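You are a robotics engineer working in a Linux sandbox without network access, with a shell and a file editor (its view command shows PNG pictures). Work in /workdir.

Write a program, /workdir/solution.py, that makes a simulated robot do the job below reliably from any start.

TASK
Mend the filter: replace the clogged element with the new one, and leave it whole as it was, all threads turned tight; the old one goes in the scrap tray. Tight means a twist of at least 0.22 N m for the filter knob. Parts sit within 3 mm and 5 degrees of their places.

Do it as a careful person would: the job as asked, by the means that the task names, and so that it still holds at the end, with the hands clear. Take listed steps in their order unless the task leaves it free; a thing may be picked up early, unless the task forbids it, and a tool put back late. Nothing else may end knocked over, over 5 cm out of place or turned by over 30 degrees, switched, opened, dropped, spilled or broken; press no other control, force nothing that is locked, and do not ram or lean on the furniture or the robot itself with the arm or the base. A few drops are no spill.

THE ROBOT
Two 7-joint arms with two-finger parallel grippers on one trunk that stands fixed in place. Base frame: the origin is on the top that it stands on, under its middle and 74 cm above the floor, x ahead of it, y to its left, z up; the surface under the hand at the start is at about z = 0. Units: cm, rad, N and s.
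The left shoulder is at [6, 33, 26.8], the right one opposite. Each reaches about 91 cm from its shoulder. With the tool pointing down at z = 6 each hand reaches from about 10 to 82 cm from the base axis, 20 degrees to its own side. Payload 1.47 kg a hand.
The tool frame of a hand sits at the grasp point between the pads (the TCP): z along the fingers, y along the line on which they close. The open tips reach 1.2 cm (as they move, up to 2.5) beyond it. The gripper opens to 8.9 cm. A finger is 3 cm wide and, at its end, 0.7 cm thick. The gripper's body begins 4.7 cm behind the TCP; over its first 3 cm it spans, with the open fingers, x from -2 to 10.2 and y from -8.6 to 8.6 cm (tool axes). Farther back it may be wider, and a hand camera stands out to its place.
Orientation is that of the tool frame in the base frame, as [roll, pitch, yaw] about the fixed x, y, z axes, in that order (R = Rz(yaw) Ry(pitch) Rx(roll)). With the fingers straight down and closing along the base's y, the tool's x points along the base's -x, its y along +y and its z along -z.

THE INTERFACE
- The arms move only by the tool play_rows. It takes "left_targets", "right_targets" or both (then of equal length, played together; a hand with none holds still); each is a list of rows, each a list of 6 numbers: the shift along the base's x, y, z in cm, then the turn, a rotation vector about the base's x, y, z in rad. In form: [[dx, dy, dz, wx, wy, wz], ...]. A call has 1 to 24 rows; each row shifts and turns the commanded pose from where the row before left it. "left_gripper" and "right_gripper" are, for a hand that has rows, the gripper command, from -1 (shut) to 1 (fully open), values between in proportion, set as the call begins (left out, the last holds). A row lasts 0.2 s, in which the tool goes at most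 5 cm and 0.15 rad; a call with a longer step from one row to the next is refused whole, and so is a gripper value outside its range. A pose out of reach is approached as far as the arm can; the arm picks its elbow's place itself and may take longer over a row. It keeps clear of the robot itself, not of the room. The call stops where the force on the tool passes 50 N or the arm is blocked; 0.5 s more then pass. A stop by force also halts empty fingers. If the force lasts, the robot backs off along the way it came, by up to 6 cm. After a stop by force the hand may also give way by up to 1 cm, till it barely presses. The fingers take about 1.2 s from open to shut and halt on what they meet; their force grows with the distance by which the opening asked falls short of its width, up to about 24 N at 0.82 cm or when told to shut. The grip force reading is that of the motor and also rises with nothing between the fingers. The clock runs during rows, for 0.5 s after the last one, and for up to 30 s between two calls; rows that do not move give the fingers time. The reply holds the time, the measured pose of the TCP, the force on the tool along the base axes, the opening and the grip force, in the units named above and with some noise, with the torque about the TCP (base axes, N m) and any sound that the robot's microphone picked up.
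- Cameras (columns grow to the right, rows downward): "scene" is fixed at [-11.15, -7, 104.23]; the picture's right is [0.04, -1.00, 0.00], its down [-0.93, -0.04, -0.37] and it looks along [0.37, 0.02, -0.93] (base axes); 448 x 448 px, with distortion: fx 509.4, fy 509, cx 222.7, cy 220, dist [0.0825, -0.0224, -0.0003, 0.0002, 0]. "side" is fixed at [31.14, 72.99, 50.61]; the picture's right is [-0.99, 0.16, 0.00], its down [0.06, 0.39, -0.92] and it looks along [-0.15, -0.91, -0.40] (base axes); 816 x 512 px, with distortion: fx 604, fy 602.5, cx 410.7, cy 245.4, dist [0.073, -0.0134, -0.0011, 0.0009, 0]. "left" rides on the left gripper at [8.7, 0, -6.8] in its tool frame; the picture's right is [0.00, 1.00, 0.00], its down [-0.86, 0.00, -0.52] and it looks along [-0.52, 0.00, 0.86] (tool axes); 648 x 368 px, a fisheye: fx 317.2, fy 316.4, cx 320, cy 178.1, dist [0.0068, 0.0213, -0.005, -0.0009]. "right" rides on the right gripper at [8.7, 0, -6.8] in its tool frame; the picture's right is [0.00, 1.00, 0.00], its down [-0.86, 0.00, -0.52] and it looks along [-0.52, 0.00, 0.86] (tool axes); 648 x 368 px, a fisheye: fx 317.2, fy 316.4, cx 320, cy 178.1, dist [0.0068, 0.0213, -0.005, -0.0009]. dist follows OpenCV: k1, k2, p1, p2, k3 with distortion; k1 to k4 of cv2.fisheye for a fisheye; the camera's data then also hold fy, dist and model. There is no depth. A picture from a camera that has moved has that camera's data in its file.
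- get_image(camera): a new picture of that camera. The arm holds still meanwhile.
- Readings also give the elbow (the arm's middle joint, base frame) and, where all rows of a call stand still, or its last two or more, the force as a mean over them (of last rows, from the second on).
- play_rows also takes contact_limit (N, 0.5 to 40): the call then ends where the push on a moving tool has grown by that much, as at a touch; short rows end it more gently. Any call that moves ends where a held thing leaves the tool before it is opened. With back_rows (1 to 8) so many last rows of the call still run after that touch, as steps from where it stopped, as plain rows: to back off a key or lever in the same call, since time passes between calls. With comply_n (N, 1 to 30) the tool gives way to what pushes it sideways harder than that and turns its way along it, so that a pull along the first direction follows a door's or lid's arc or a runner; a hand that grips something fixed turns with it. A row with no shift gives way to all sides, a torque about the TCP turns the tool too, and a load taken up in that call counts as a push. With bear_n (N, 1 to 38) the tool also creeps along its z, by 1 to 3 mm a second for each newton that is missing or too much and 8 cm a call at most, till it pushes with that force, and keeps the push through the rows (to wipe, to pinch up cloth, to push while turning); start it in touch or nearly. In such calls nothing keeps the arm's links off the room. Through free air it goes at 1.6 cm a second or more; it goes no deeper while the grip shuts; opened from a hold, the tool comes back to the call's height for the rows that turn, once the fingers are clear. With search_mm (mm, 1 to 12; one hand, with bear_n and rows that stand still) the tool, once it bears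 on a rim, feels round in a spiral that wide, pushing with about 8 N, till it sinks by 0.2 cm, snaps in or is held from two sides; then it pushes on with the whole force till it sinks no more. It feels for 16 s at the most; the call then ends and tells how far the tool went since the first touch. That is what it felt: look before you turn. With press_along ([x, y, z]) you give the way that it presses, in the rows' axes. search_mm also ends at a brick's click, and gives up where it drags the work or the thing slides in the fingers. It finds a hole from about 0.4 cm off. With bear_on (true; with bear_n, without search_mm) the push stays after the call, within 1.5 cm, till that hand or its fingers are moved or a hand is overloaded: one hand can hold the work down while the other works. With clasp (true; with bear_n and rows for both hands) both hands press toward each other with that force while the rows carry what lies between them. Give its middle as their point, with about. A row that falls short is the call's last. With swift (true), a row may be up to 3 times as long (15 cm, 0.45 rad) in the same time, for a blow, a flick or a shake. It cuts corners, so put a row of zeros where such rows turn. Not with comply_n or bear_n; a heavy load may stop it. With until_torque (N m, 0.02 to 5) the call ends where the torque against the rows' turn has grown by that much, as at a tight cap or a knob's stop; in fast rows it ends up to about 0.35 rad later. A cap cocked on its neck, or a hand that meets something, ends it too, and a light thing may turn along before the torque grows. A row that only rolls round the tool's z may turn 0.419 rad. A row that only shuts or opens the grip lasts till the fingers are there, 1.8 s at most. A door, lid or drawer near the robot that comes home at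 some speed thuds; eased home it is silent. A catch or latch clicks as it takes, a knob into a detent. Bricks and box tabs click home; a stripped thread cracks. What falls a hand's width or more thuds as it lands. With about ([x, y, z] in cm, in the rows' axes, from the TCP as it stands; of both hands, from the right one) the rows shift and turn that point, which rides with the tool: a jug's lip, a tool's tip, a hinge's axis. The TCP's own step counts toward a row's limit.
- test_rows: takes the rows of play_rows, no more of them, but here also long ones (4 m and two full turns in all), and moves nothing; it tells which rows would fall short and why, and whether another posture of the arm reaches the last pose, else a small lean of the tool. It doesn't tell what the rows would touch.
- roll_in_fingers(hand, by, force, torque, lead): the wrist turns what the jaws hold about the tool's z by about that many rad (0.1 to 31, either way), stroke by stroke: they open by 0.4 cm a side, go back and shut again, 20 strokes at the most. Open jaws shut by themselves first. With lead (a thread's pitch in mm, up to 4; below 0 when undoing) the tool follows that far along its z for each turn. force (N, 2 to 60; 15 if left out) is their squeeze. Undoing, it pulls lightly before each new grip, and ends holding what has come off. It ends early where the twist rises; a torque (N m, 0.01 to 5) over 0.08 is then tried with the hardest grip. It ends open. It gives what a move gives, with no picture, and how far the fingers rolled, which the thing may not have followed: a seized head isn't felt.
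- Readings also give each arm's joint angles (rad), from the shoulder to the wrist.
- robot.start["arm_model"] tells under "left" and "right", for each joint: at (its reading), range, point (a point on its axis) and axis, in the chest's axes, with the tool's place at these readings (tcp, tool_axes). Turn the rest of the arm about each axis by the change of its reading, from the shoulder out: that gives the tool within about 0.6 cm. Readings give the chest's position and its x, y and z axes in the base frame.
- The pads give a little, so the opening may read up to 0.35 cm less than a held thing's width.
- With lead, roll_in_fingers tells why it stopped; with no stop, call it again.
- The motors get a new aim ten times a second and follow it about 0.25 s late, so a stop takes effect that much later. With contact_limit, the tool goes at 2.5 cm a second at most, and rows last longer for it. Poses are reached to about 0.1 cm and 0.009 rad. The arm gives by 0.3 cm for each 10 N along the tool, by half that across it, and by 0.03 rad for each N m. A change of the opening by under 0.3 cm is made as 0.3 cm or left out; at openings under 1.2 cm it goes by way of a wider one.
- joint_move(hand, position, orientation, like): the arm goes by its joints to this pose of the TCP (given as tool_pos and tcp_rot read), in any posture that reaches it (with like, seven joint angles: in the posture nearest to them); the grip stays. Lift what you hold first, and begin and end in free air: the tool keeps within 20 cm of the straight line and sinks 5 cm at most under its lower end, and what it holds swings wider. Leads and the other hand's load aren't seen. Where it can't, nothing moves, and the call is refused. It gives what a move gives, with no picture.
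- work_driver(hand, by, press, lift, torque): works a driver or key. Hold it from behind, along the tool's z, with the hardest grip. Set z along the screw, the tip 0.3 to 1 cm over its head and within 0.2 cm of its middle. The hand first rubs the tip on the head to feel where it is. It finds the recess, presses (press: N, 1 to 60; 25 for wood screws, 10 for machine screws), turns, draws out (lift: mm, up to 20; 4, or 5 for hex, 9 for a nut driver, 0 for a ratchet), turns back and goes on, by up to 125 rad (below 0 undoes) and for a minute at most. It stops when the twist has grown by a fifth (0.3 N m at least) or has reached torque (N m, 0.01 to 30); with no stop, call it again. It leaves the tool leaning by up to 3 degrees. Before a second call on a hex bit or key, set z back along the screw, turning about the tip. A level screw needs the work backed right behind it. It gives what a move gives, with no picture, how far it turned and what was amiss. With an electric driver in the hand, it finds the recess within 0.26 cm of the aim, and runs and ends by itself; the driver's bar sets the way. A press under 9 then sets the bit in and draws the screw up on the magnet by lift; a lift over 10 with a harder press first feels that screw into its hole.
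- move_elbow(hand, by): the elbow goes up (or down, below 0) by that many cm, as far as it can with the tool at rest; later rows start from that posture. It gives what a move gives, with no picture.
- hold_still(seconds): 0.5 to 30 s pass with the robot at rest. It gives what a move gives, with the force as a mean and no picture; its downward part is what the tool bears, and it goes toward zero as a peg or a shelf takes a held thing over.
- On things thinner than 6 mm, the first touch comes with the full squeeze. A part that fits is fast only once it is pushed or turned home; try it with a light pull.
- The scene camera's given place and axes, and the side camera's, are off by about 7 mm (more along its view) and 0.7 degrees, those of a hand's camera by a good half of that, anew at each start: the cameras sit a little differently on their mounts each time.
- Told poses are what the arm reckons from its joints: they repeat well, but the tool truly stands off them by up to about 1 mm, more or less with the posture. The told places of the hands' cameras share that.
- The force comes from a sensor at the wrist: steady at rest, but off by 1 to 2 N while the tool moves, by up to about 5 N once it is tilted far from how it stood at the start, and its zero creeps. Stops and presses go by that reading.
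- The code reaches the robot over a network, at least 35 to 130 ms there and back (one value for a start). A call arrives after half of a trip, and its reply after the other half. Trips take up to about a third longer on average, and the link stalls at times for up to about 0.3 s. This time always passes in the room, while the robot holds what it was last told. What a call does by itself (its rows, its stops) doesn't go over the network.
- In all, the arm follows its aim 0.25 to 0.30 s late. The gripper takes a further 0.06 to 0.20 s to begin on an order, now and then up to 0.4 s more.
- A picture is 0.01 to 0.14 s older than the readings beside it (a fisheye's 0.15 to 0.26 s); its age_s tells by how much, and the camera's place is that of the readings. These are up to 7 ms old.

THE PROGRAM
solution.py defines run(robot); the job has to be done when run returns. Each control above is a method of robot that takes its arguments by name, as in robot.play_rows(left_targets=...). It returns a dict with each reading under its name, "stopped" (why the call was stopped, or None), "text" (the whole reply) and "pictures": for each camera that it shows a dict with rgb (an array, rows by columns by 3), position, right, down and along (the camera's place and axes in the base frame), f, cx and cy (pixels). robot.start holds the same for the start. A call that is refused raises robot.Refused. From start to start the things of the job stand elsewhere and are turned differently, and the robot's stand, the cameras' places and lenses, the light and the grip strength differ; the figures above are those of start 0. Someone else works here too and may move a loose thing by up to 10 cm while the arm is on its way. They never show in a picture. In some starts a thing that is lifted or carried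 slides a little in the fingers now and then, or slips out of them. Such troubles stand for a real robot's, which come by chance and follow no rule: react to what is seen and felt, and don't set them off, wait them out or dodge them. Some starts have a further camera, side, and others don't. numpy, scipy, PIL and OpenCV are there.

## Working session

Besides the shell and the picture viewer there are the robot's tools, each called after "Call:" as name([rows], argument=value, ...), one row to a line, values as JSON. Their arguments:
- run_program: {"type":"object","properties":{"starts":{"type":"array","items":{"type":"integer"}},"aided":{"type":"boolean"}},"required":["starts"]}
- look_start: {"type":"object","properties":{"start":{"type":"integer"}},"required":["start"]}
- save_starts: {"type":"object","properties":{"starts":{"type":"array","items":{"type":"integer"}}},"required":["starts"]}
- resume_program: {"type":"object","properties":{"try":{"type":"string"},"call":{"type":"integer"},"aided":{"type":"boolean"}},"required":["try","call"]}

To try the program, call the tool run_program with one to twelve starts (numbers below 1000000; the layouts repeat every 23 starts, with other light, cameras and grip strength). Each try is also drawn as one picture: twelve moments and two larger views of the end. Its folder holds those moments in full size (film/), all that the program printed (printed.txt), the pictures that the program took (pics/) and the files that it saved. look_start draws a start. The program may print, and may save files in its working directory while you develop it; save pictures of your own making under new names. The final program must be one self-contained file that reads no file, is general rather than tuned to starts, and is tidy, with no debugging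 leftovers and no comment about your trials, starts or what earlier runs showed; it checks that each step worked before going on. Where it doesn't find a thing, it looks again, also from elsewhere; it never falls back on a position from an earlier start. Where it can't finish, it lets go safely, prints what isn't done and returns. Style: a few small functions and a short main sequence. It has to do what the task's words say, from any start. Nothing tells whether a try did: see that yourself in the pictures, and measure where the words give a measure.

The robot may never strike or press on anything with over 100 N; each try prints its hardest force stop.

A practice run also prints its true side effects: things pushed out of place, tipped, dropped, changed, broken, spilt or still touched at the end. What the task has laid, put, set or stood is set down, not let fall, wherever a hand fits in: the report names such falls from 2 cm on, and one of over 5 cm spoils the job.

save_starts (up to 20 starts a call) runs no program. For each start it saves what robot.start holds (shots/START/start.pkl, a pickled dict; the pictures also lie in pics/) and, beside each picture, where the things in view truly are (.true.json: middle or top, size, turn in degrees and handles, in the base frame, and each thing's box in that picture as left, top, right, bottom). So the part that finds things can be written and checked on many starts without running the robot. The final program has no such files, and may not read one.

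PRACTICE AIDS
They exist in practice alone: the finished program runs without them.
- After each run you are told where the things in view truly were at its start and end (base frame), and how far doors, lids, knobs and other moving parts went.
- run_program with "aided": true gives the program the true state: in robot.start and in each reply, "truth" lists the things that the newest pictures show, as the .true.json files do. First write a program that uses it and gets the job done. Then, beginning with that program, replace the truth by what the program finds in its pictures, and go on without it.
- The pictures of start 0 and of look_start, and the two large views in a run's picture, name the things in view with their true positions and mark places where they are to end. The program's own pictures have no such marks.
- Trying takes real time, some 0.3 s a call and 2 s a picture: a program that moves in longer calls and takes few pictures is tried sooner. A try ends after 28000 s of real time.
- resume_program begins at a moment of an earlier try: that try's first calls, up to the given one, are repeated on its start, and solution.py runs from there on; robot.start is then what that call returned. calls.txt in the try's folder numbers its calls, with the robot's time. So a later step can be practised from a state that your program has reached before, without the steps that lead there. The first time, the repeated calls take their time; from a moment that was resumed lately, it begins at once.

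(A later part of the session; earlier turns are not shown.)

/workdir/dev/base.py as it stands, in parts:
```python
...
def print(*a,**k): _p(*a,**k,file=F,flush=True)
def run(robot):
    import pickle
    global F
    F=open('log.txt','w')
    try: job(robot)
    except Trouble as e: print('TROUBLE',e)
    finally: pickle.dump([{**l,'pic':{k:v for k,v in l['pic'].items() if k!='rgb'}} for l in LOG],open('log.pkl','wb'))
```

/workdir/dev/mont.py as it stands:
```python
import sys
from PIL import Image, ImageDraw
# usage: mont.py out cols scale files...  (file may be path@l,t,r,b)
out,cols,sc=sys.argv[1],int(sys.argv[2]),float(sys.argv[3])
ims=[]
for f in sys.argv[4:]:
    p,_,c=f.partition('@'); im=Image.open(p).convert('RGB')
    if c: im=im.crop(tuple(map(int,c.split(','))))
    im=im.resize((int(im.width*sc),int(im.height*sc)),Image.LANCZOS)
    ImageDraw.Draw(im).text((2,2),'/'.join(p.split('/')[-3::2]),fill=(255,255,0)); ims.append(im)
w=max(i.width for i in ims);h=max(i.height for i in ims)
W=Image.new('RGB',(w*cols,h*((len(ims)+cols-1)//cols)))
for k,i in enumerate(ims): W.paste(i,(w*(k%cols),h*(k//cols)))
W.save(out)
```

```bash
cd /workdir; cat > dev/anom.py <<'E'
import sys,re,glob,numpy as np
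for f in sorted(sum([glob.glob(a+'/log.txt') for a in sys.argv[1:]],[])):
    print('==',f)
    for l in open(f):
        m=re.search(r'in hand \[(.*)\] tilt (\d+)',l)
        if m:
            d=np.array(m.group(1).split(),float)
            if np.abs(d).max()>0.22 or int(m.group(2))>1: print(l.rstrip())
        elif re.search(r'MOVED|LOST|TROUBLE|trouble|searched|^at ',l) or ('>>' in l and 'torque grew' not in l): print(l.rstrip()[:220])
E
python dev/anom.py 'runs/015*'
```

```text
== runs/015_start11/log.txt
MOVED filter knob [36.  44.   1.5] [35.  39.6  1.5] 91.0 stage 1
MOVED filter knob [35.  39.6  1.5] [34.2 36.   1.5] 92.0 stage 2
== runs/015_start12/log.txt
333.1 gripped filter hood in hand [0.03 0.05 0.17] tilt 3 op 3.52 gf 27.7
334.7 lifted filter hood in hand [0.   0.05 0.13] tilt 3 op 3.52 gf 27.9
340.5 carried filter hood in hand [-0.02 -0.    0.12] tilt 3 op 3.52 gf 27.5
   >> 362.6 ['the left tool went since the first touch: [-0.19, -0.06, 0.0]']
   searched 0.5999999999999996
== runs/015_start14/log.txt
183.9 carried filter knob in hand [ 0.    0.   -0.42] tilt 1 op 1.29 gf 27.6
335.0 gripped filter hood in hand [0.02 0.07 0.17] tilt 3 op 3.52 gf 27.7
336.7 lifted filter hood in hand [-0.1   0.03  0.13] tilt 3 op 3.52 gf 28.1
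342.5 carried filter hood in hand [0.01 0.04 0.05] tilt 3 op 3.52 gf 28.0
   >> 354.0 ['the left tool went since the first touch: [-0.11, -0.14, 0.03]', 'stopped in row 2 (left hand): it sank and bears again, or is held from two sides; the commanded pose is now the measured one']
   searched 0.6099999999999994
== runs/015_start15/log.txt
184.4 lifted filter knob in hand [-0.09  0.01 -0.06] tilt 2 op 1.32 gf 28.4
269.4 lifted clogged element in hand [-0.09 -0.18 -1.7 ] tilt 4 op 5.6 gf 8.3
274.7 carried clogged element in hand [ 0.06  0.08 -1.78] tilt 0 op 5.57 gf 26.4
   >> 311.6 ['the left tool went since the first touch: [-0.1, 0.22, 0.04]', 'stopped in row 2 (left hand): it sank and bears again, or is held from two sides; the commanded pose is now the measured one']
   searched 0.03999999999999915
352.0 gripped filter hood in hand [0.09 0.01 0.08] tilt 3 op 3.53 gf 27.5
353.9 lifted filter hood in hand [0.09 0.   0.16] tilt 3 op 3.53 gf 26.8
359.7 carried filter hood in hand [ 0.1  -0.02  0.1 ] tilt 3 op 3.53 gf 27.4
   >> 367.9 ['the left tool went since the first touch: [-0.14, -0.15, -1.91]', 'stopped in row 2 (left hand): it sank and bears again, or is held from two sides; the commanded pose is now the measured one']
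   searched 0.5099999999999998
== runs/015_start16/log.txt
   >> 309.5 ['the left tool went since the first touch: [-0.15, 0.13, 0.0]']
   searched 0.02999999999999936
349.9 gripped filter hood in hand [ 0.09 -0.    0.08] tilt 3 op 3.51 gf 28.2
351.6 lifted filter hood in hand [0.09 0.06 0.21] tilt 3 op 3.51 gf 27.9
357.3 carried filter hood in hand [ 0.13 -0.01  0.19] tilt 3 op 3.51 gf 27.9
   >> 365.1 ['the left tool went since the first touch: [-0.1, -0.2, -1.88]', 'stopped in row 2 (left hand): it sank and bears again, or is held from two sides; the commanded pose is now the measured one']
   searched 0.5700000000000003
== runs/015_start17/log.txt
== runs/015_start19/log.txt
   >> 315.2 ['the left tool went since the first touch: [-0.11, -0.15, 0.02]', 'stopped in row 2 (left hand): it sank and bears again, or is held from two sides; the commanded pose is now the measured one']
   searched 0.06999999999999851
== runs/015_start20/log.txt
   >> 312.3 ['the left tool went since the first touch: [0.02, -0.13, -0.01]']
   searched 0.03999999999999915
352.6 gripped filter hood in hand [-0.01 -0.07  0.09] tilt 3 op 3.52 gf 26.5
354.3 lifted filter hood in hand [-0.05  0.02  0.15] tilt 3 op 3.52 gf 26.5
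360.1 carried filter hood in hand [-0.09 -0.01  0.08] tilt 2 op 3.45 gf 24.8
   >> 371.2 ['the left tool went since the first touch: [-0.05, -0.08, 0.01]', 'stopped in row 2 (left hand): it sank and bears again, or is held from two sides; the commanded pose is now the measured one']
   searched 0.5899999999999999
392.9 carried filter knob in hand [-0.03 -0.01 -0.36] tilt 0 op 1.27 gf 27.0
== runs/015_start21/log.txt
== runs/015_start22/log.txt
326.9 gripped filter hood in hand [ 0.03 -0.04  0.09] tilt 3 op 3.51 gf 27.0
328.6 lifted filter hood in hand [ 0.09 -0.03  0.19] tilt 2 op 3.51 gf 27.2
334.2 carried filter hood in hand [ 0.01 -0.07  0.15] tilt 3 op 3.51 gf 27.0
   >> 354.5 ['the left tool went since the first touch: [-0.19, -0.06, -0.71]', 'stopped in row 2 (left hand): it sank and bears again, or is held from two sides; the commanded pose is now the measured one']
   searched -0.16999999999999993
== runs/015_start3/log.txt
   >> 215.5 ['heard: thud', 'stopped in row 13 (left hand): the held thing left the tool; the commanded pose is now the measured one']
217.1 carried hold-down plate in hand [-9.03 -2.76 -1.26] tilt 0 op 0.0 gf 22.2
at [30.96 40.04  4.16]
LOST {'name': 'hold-down plate', 'centre': [33.7, 31.0, 0.8], 'size': [5.4, 5.4, 1.6], 'yaw': -90.0, 'tilt': 0, 'foot_top_z': [0.0, 1.6]}
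MOVED late new element [24.4 31.2  2.8] [25.6 36.8  2.8]
337.0 gripped filter hood in hand [-0.01  0.02  0.12] tilt 3 op 3.59 gf 27.4
338.7 lifted filter hood in hand [0.08 0.02 0.2 ] tilt 3 op 3.59 gf 27.6
344.2 carried filter hood in hand [0.07 0.01 0.14] tilt 3 op 3.59 gf 27.2
   >> 359.2 ['the left tool went since the first touch: [-0.02, -0.16, 0.02]', 'stopped in row 2 (left hand): it sank and bears again, or is held from two sides; the commanded pose is now the measured one']
   searched 0.5099999999999998
== runs/015_start6/log.txt
   >> 168.4 ['heard: thud', 'stopped in row 17 (left hand): the held thing left the tool; the commanded pose is now the measured one']
170.0 carried filter knob in hand [-2.62 -1.12 -1.59] tilt 4 op 0.0 gf 19.6
at [35.09 48.22  5.39]
LOST {'name': 'filter knob', 'centre': [40.1, 45.7, 0.9], 'size': [4.4, 2.0, 3.0], 'yaw': -81.0, 'tilt': 102, 'foot_top_z': [-0.3, 2.2]}
TROUBLE lost
```

```bash
cd /workdir
cat > dev/data.py <<'E'
import pickle,glob,numpy as np
from PIL import Image
def load(run):
    L=pickle.load(open(run+'/log.pkl','rb'))
    fs=[f for f in sorted(glob.glob(run+'/pics/*.png')) if not f.split('/')[-1].startswith('000') and ('left' in f or 'right' in f)]
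    assert len(fs)==len(L),(run,len(fs),len(L))
    for l,f in zip(L,fs): l['file']=f; l['T']={t['name']:t for t in l.get('truth') or []}
    return L
def pic(l): return {**l['pic'],'rgb':np.array(Image.open(l['file']).convert('RGB'))}
RUNS=[r for r in sorted(glob.glob('runs/01[345]_*')) if r not in('runs/014_start6',)]
E
python - <<'E'
import sys; sys.path.insert(0,'dev')
from data import *
import subprocess
fs=[]
for r in RUNS:
    L=load(r); c=[l for l in L if l['tag']=='near filter hood']
    if len(c)>1: fs.append(c[-1]['file']+'@160,20,490,300')
subprocess.run(['python','dev/mont.py','v/a.png','6','1']+fs)
fs=[]
for r in RUNS:
    L=load(r); c=[l for l in L if l['tag']=='survey']
    if len(c)>3: fs.append(c[-1]['file'])
subprocess.run(['python','dev/mont.py','v/b.png','3','1']+fs[:12])
E
```

```text
(no output)
```

View /workdir/v/a.png

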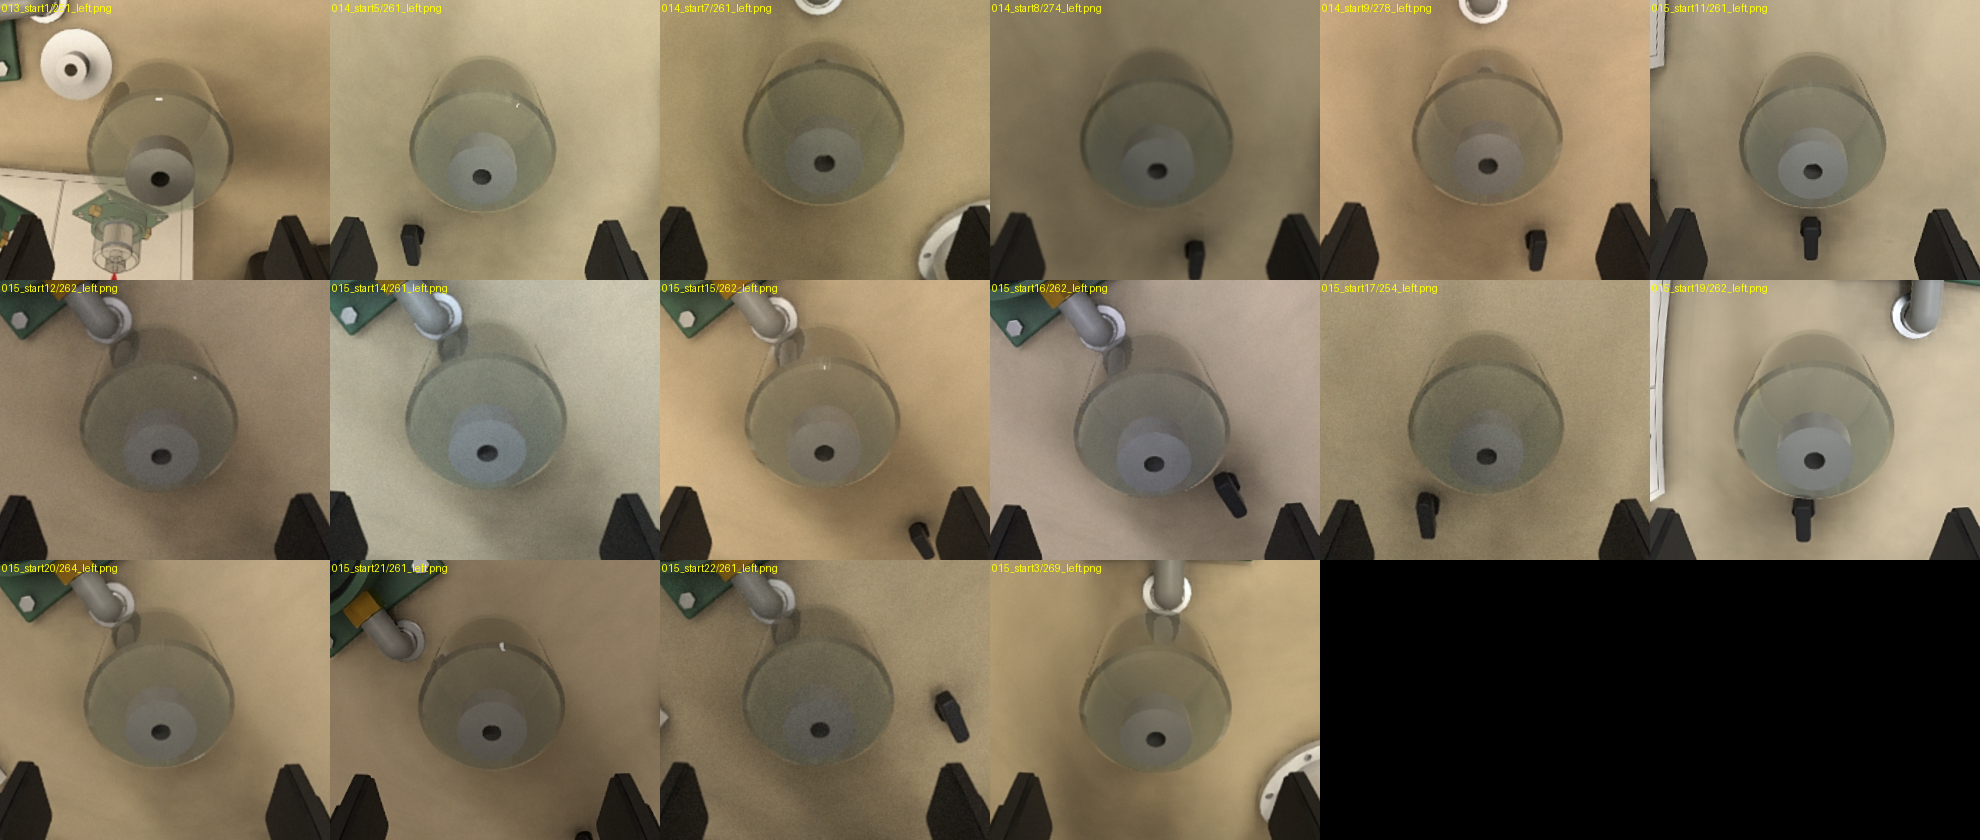

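View /workdir/v/b.png

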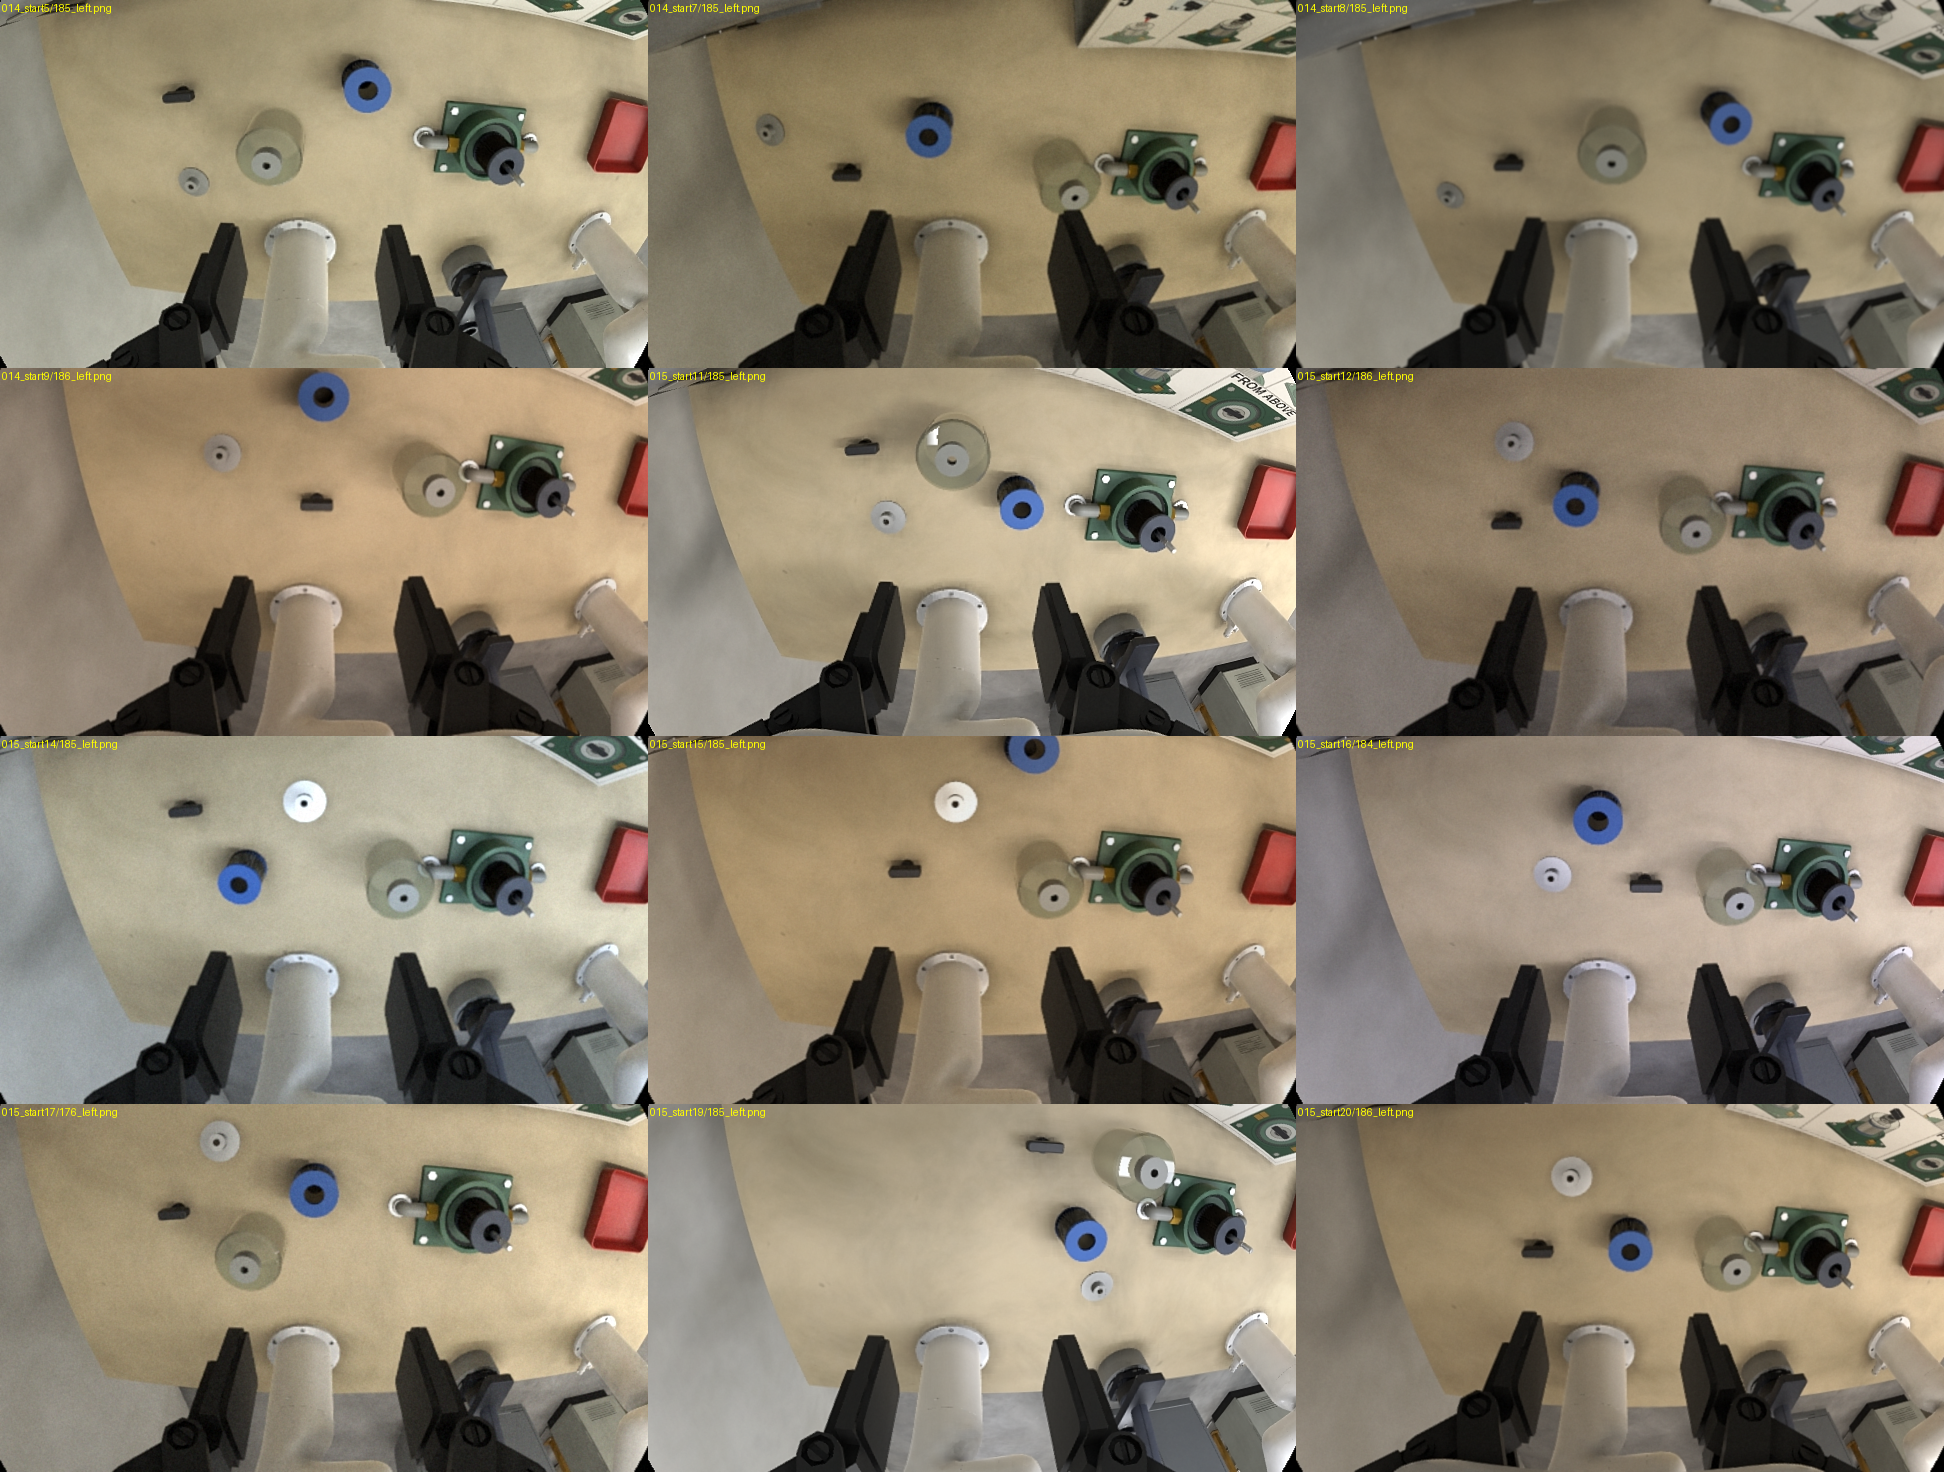

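```bash
cd /workdir && python - <<'E'
import sys; sys.path.insert(0,'dev')
from data import *
import subprocess
fs=[]
for r in ('runs/015_start11','runs/015_start19','runs/014_start8'):
    L=load(r)
    for tag in ('near filter knob','pre filter knob','near hold-down plate','pre hold-down plate','near new element','pre new element'):
        c=[l for l in L if l['tag']==tag]; fs.append(c[-1]['file']+('@240,100,400,260' if 'near' in tag else '@240,170,400,330'))
L=load('runs/015_start6'); print([(l['tag'],l['file']) for l in L[-2:]])
subprocess.run(['python','dev/mont.py','v/a.png','6','2']+fs)
fs=[]
for r in ('runs/015_start11','runs/015_start12','runs/014_start8'):
    L=load(r)
    c=[l for l in L if l['tag']=='calib']; fs+=[c[1]['file']+'@200,0,440,280',c[5]['file']+'@200,0,440,280']
    for tag in ('seated new element','seated hold-down plate','seated filter hood','seated filter knob'):
        c=[l for l in L if l['tag']==tag]; fs.append(c[-1]['file']+'@200,0,440,280')
subprocess.run(['python','dev/mont.py','v/b.png','6','1.35']+fs)
E
```

```text
[('held filter knob carried', 'runs/015_start6/pics/131_left.png'), ('lost', 'runs/015_start6/pics/135_left.png')]Traceback (most recent call last):
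  File "<stdin>", line 16, in <module>
IndexError: list index out of range
```

View /workdir/v/a.png

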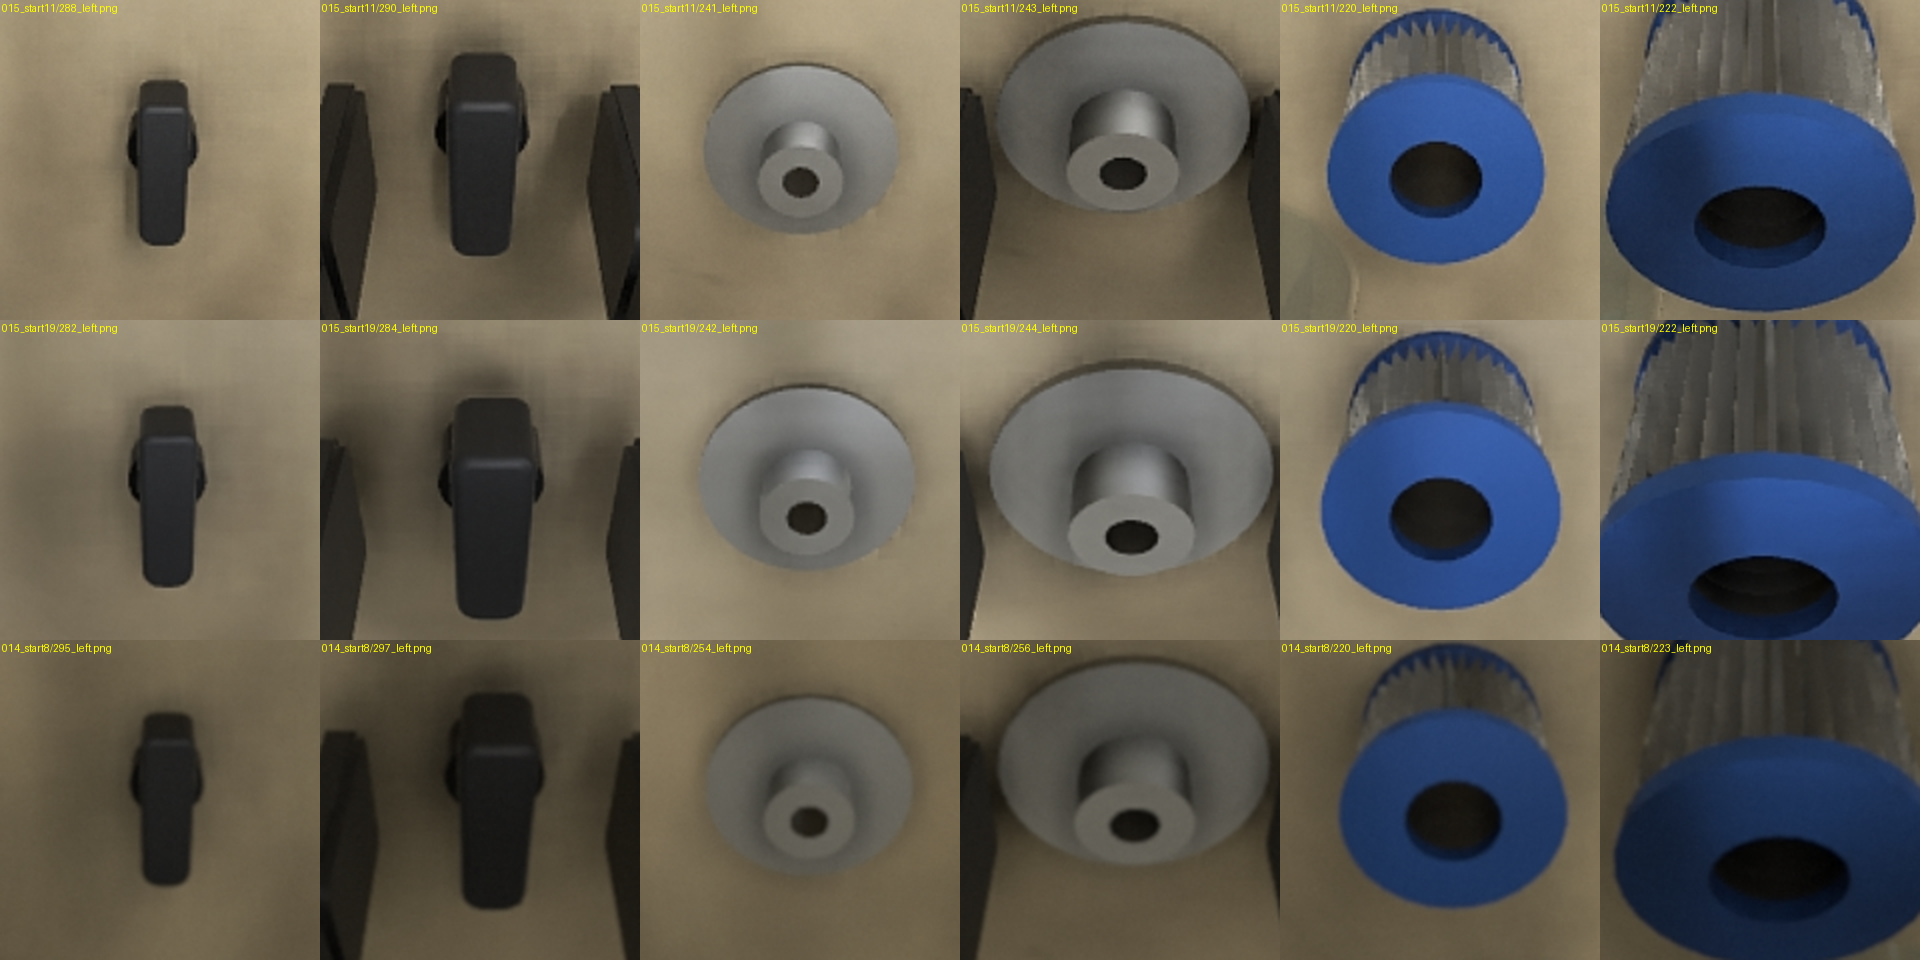

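View /workdir/v/b.png

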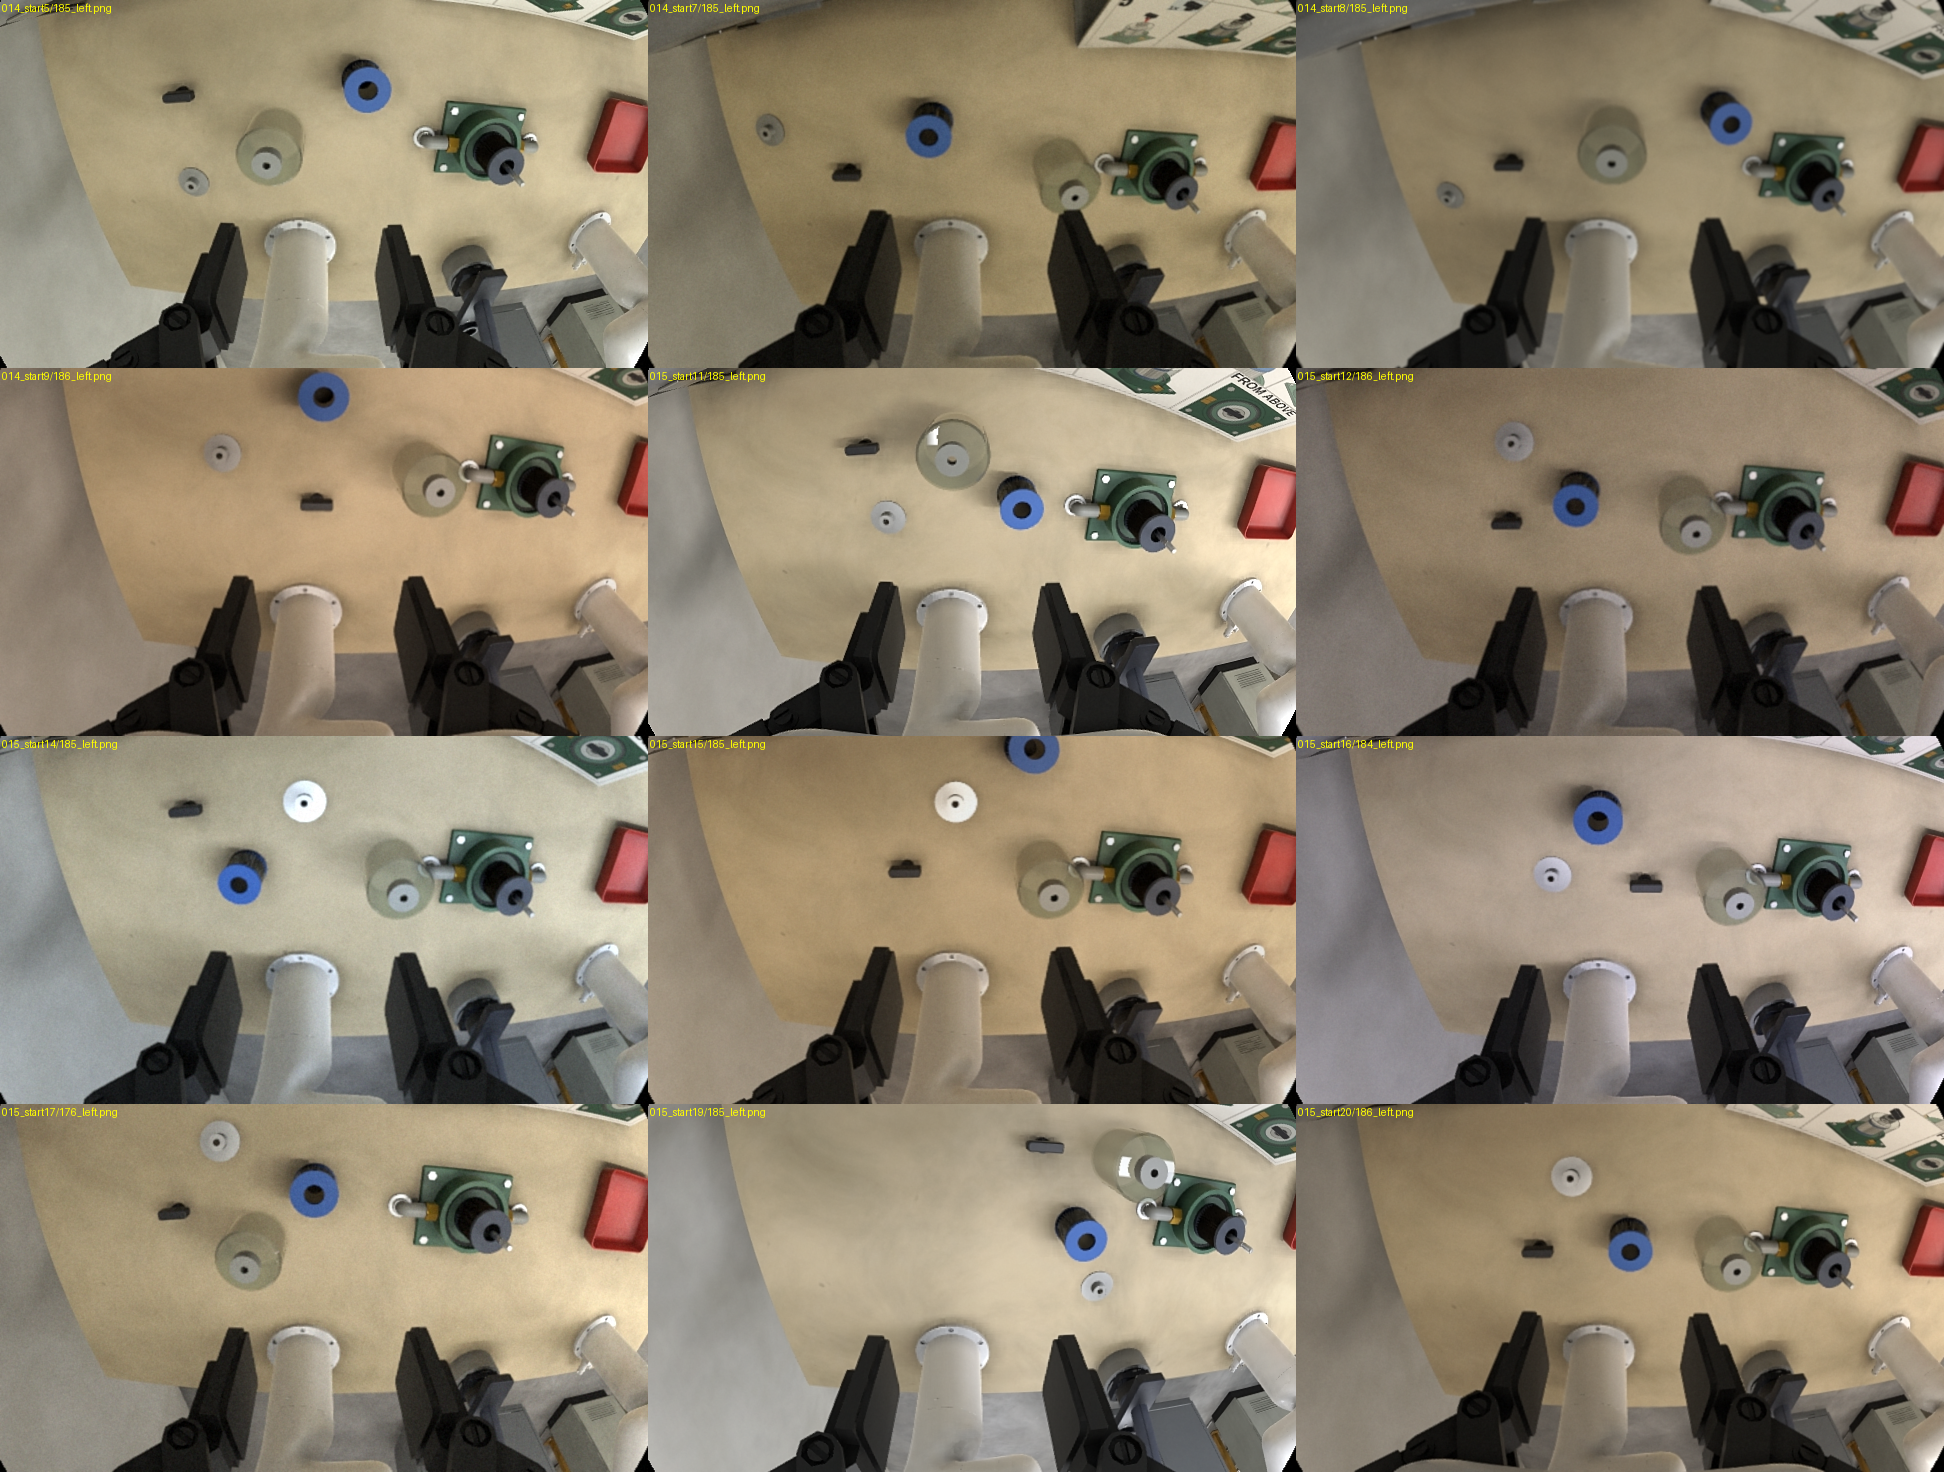

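```bash
cd /workdir && python - <<'E'
import sys; sys.path.insert(0,'dev')
from data import *
import subprocess
from scipy.spatial.transform import Rotation as R
for r in RUNS:
    L=load(r)
    o=[]
    for side in('left','right'):
        l=[l for l in L if l['side']==side][0]; p=l['pic']; Ri=R.from_euler('xyz',l['rot']).inv()
        o+=[np.round(Ri.apply(p['position']-l['pos']),1),np.round(Ri.apply(p['along']),2),p['f']]
    print(r,*o)
fs=[]
for r in ('runs/015_start11','runs/015_start12','runs/014_start8'):
    L=load(r)
    c=[l for l in L if l['tag']=='calib']; fs+=[c[1]['file']+'@200,0,440,280']
    for tag in ('seated clogged element','seated new element','seated hold-down plate','seated filter hood','seated knob'):
        c=[l for l in L if l['tag']==tag]; fs.append(c[-1]['file']+'@200,0,440,280')
subprocess.run(['python','dev/mont.py','v/b.png','6','1.35']+fs)
E
```

```text
runs/013_start1 [ 8.7  0.  -6.8] [-0.52 -0.    0.86] 317.2 [ 8.7 -0.1 -6.8] [-0.52 -0.    0.86] 317.2
runs/014_start3 [ 8.7  0.  -6.8] [-0.52 -0.    0.86] 317.2 [ 8.6  0.1 -6.6] [-0.52  0.    0.86] 317.2
runs/014_start5 [ 8.6  0.  -6.7] [-0.52  0.    0.86] 317.2 [ 8.7  0.1 -6.7] [-0.52  0.    0.86] 317.2
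runs/014_start7 [ 8.7 -0.  -6.7] [-0.52 -0.    0.86] 317.2 [ 8.6 -0.  -6.7] [-0.52  0.    0.86] 317.2
runs/014_start8 [ 8.7  0.  -6.8] [-0.52 -0.    0.86] 317.2 [ 8.7 -0.  -6.8] [-0.52  0.    0.86] 317.2
runs/014_start9 [ 8.6 -0.  -6.8] [-0.52  0.    0.86] 317.2 [ 8.6 -0.  -6.7] [-0.52  0.    0.86] 317.2
runs/015_start11 [ 8.6  0.  -6.8] [-0.52  0.    0.86] 317.2 [ 8.6  0.  -6.8] [-0.52  0.    0.86] 317.2
runs/015_start12 [ 8.6 -0.  -6.8] [-0.52 -0.    0.86] 317.2 [ 8.6 -0.  -6.8] [-0.52 -0.    0.86] 317.2
runs/015_start14 [ 8.6 -0.  -6.8] [-0.52 -0.    0.86] 317.2 [ 8.6  0.  -6.8] [-0.52 -0.    0.86] 317.2
runs/015_start15 [ 8.6 -0.  -6.8] [-0.52  0.    0.86] 317.2 [ 8.6 -0.  -6.8] [-0.52  0.    0.86] 317.2
runs/015_start16 [ 8.7  0.  -6.8] [-0.52 -0.    0.86] 317.2 [ 8.7  0.1 -6.8] [-0.52 -0.    0.86] 317.2
runs/015_start17 [ 8.7 -0.  -6.8] [-0.52 -0.    0.86] 317.2 [ 8.6 -0.1 -6.8] [-0.52  0.    0.85] 317.2
runs/015_start19 [ 8.6 -0.  -6.8] [-0.52 -0.    0.86] 317.2 [ 8.6 -0.  -6.8] [-0.52 -0.    0.86] 317.2
runs/015_start20 [ 8.7  0.  -6.7] [-0.52 -0.    0.86] 317.2 [ 8.7  0.1 -6.7] [-0.52 -0.    0.86] 317.2
runs/015_start21 [ 8.7 -0.  -6.7] [-0.52  0.    0.86] 317.2 [ 8.7 -0.1 -6.8] [-0.52  0.    0.86] 317.2
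runs/015_start22 [ 8.7  0.  -6.8] [-0.52  0.    0.86] 317.2 [ 8.7  0.1 -6.8] [-0.52 -0.    0.86] 317.2
runs/015_start3 [ 8.7  0.1 -6.8] [-0.52  0.    0.86] 317.2 [ 8.6  0.  -6.5] [-0.52 -0.    0.86] 317.2
runs/015_start6 [ 8.6 -0.  -6.8] [-0.52 -0.    0.85] 317.2 [ 8.7 -0.1 -6.7] [-0.52 -0.    0.86] 317.2
```

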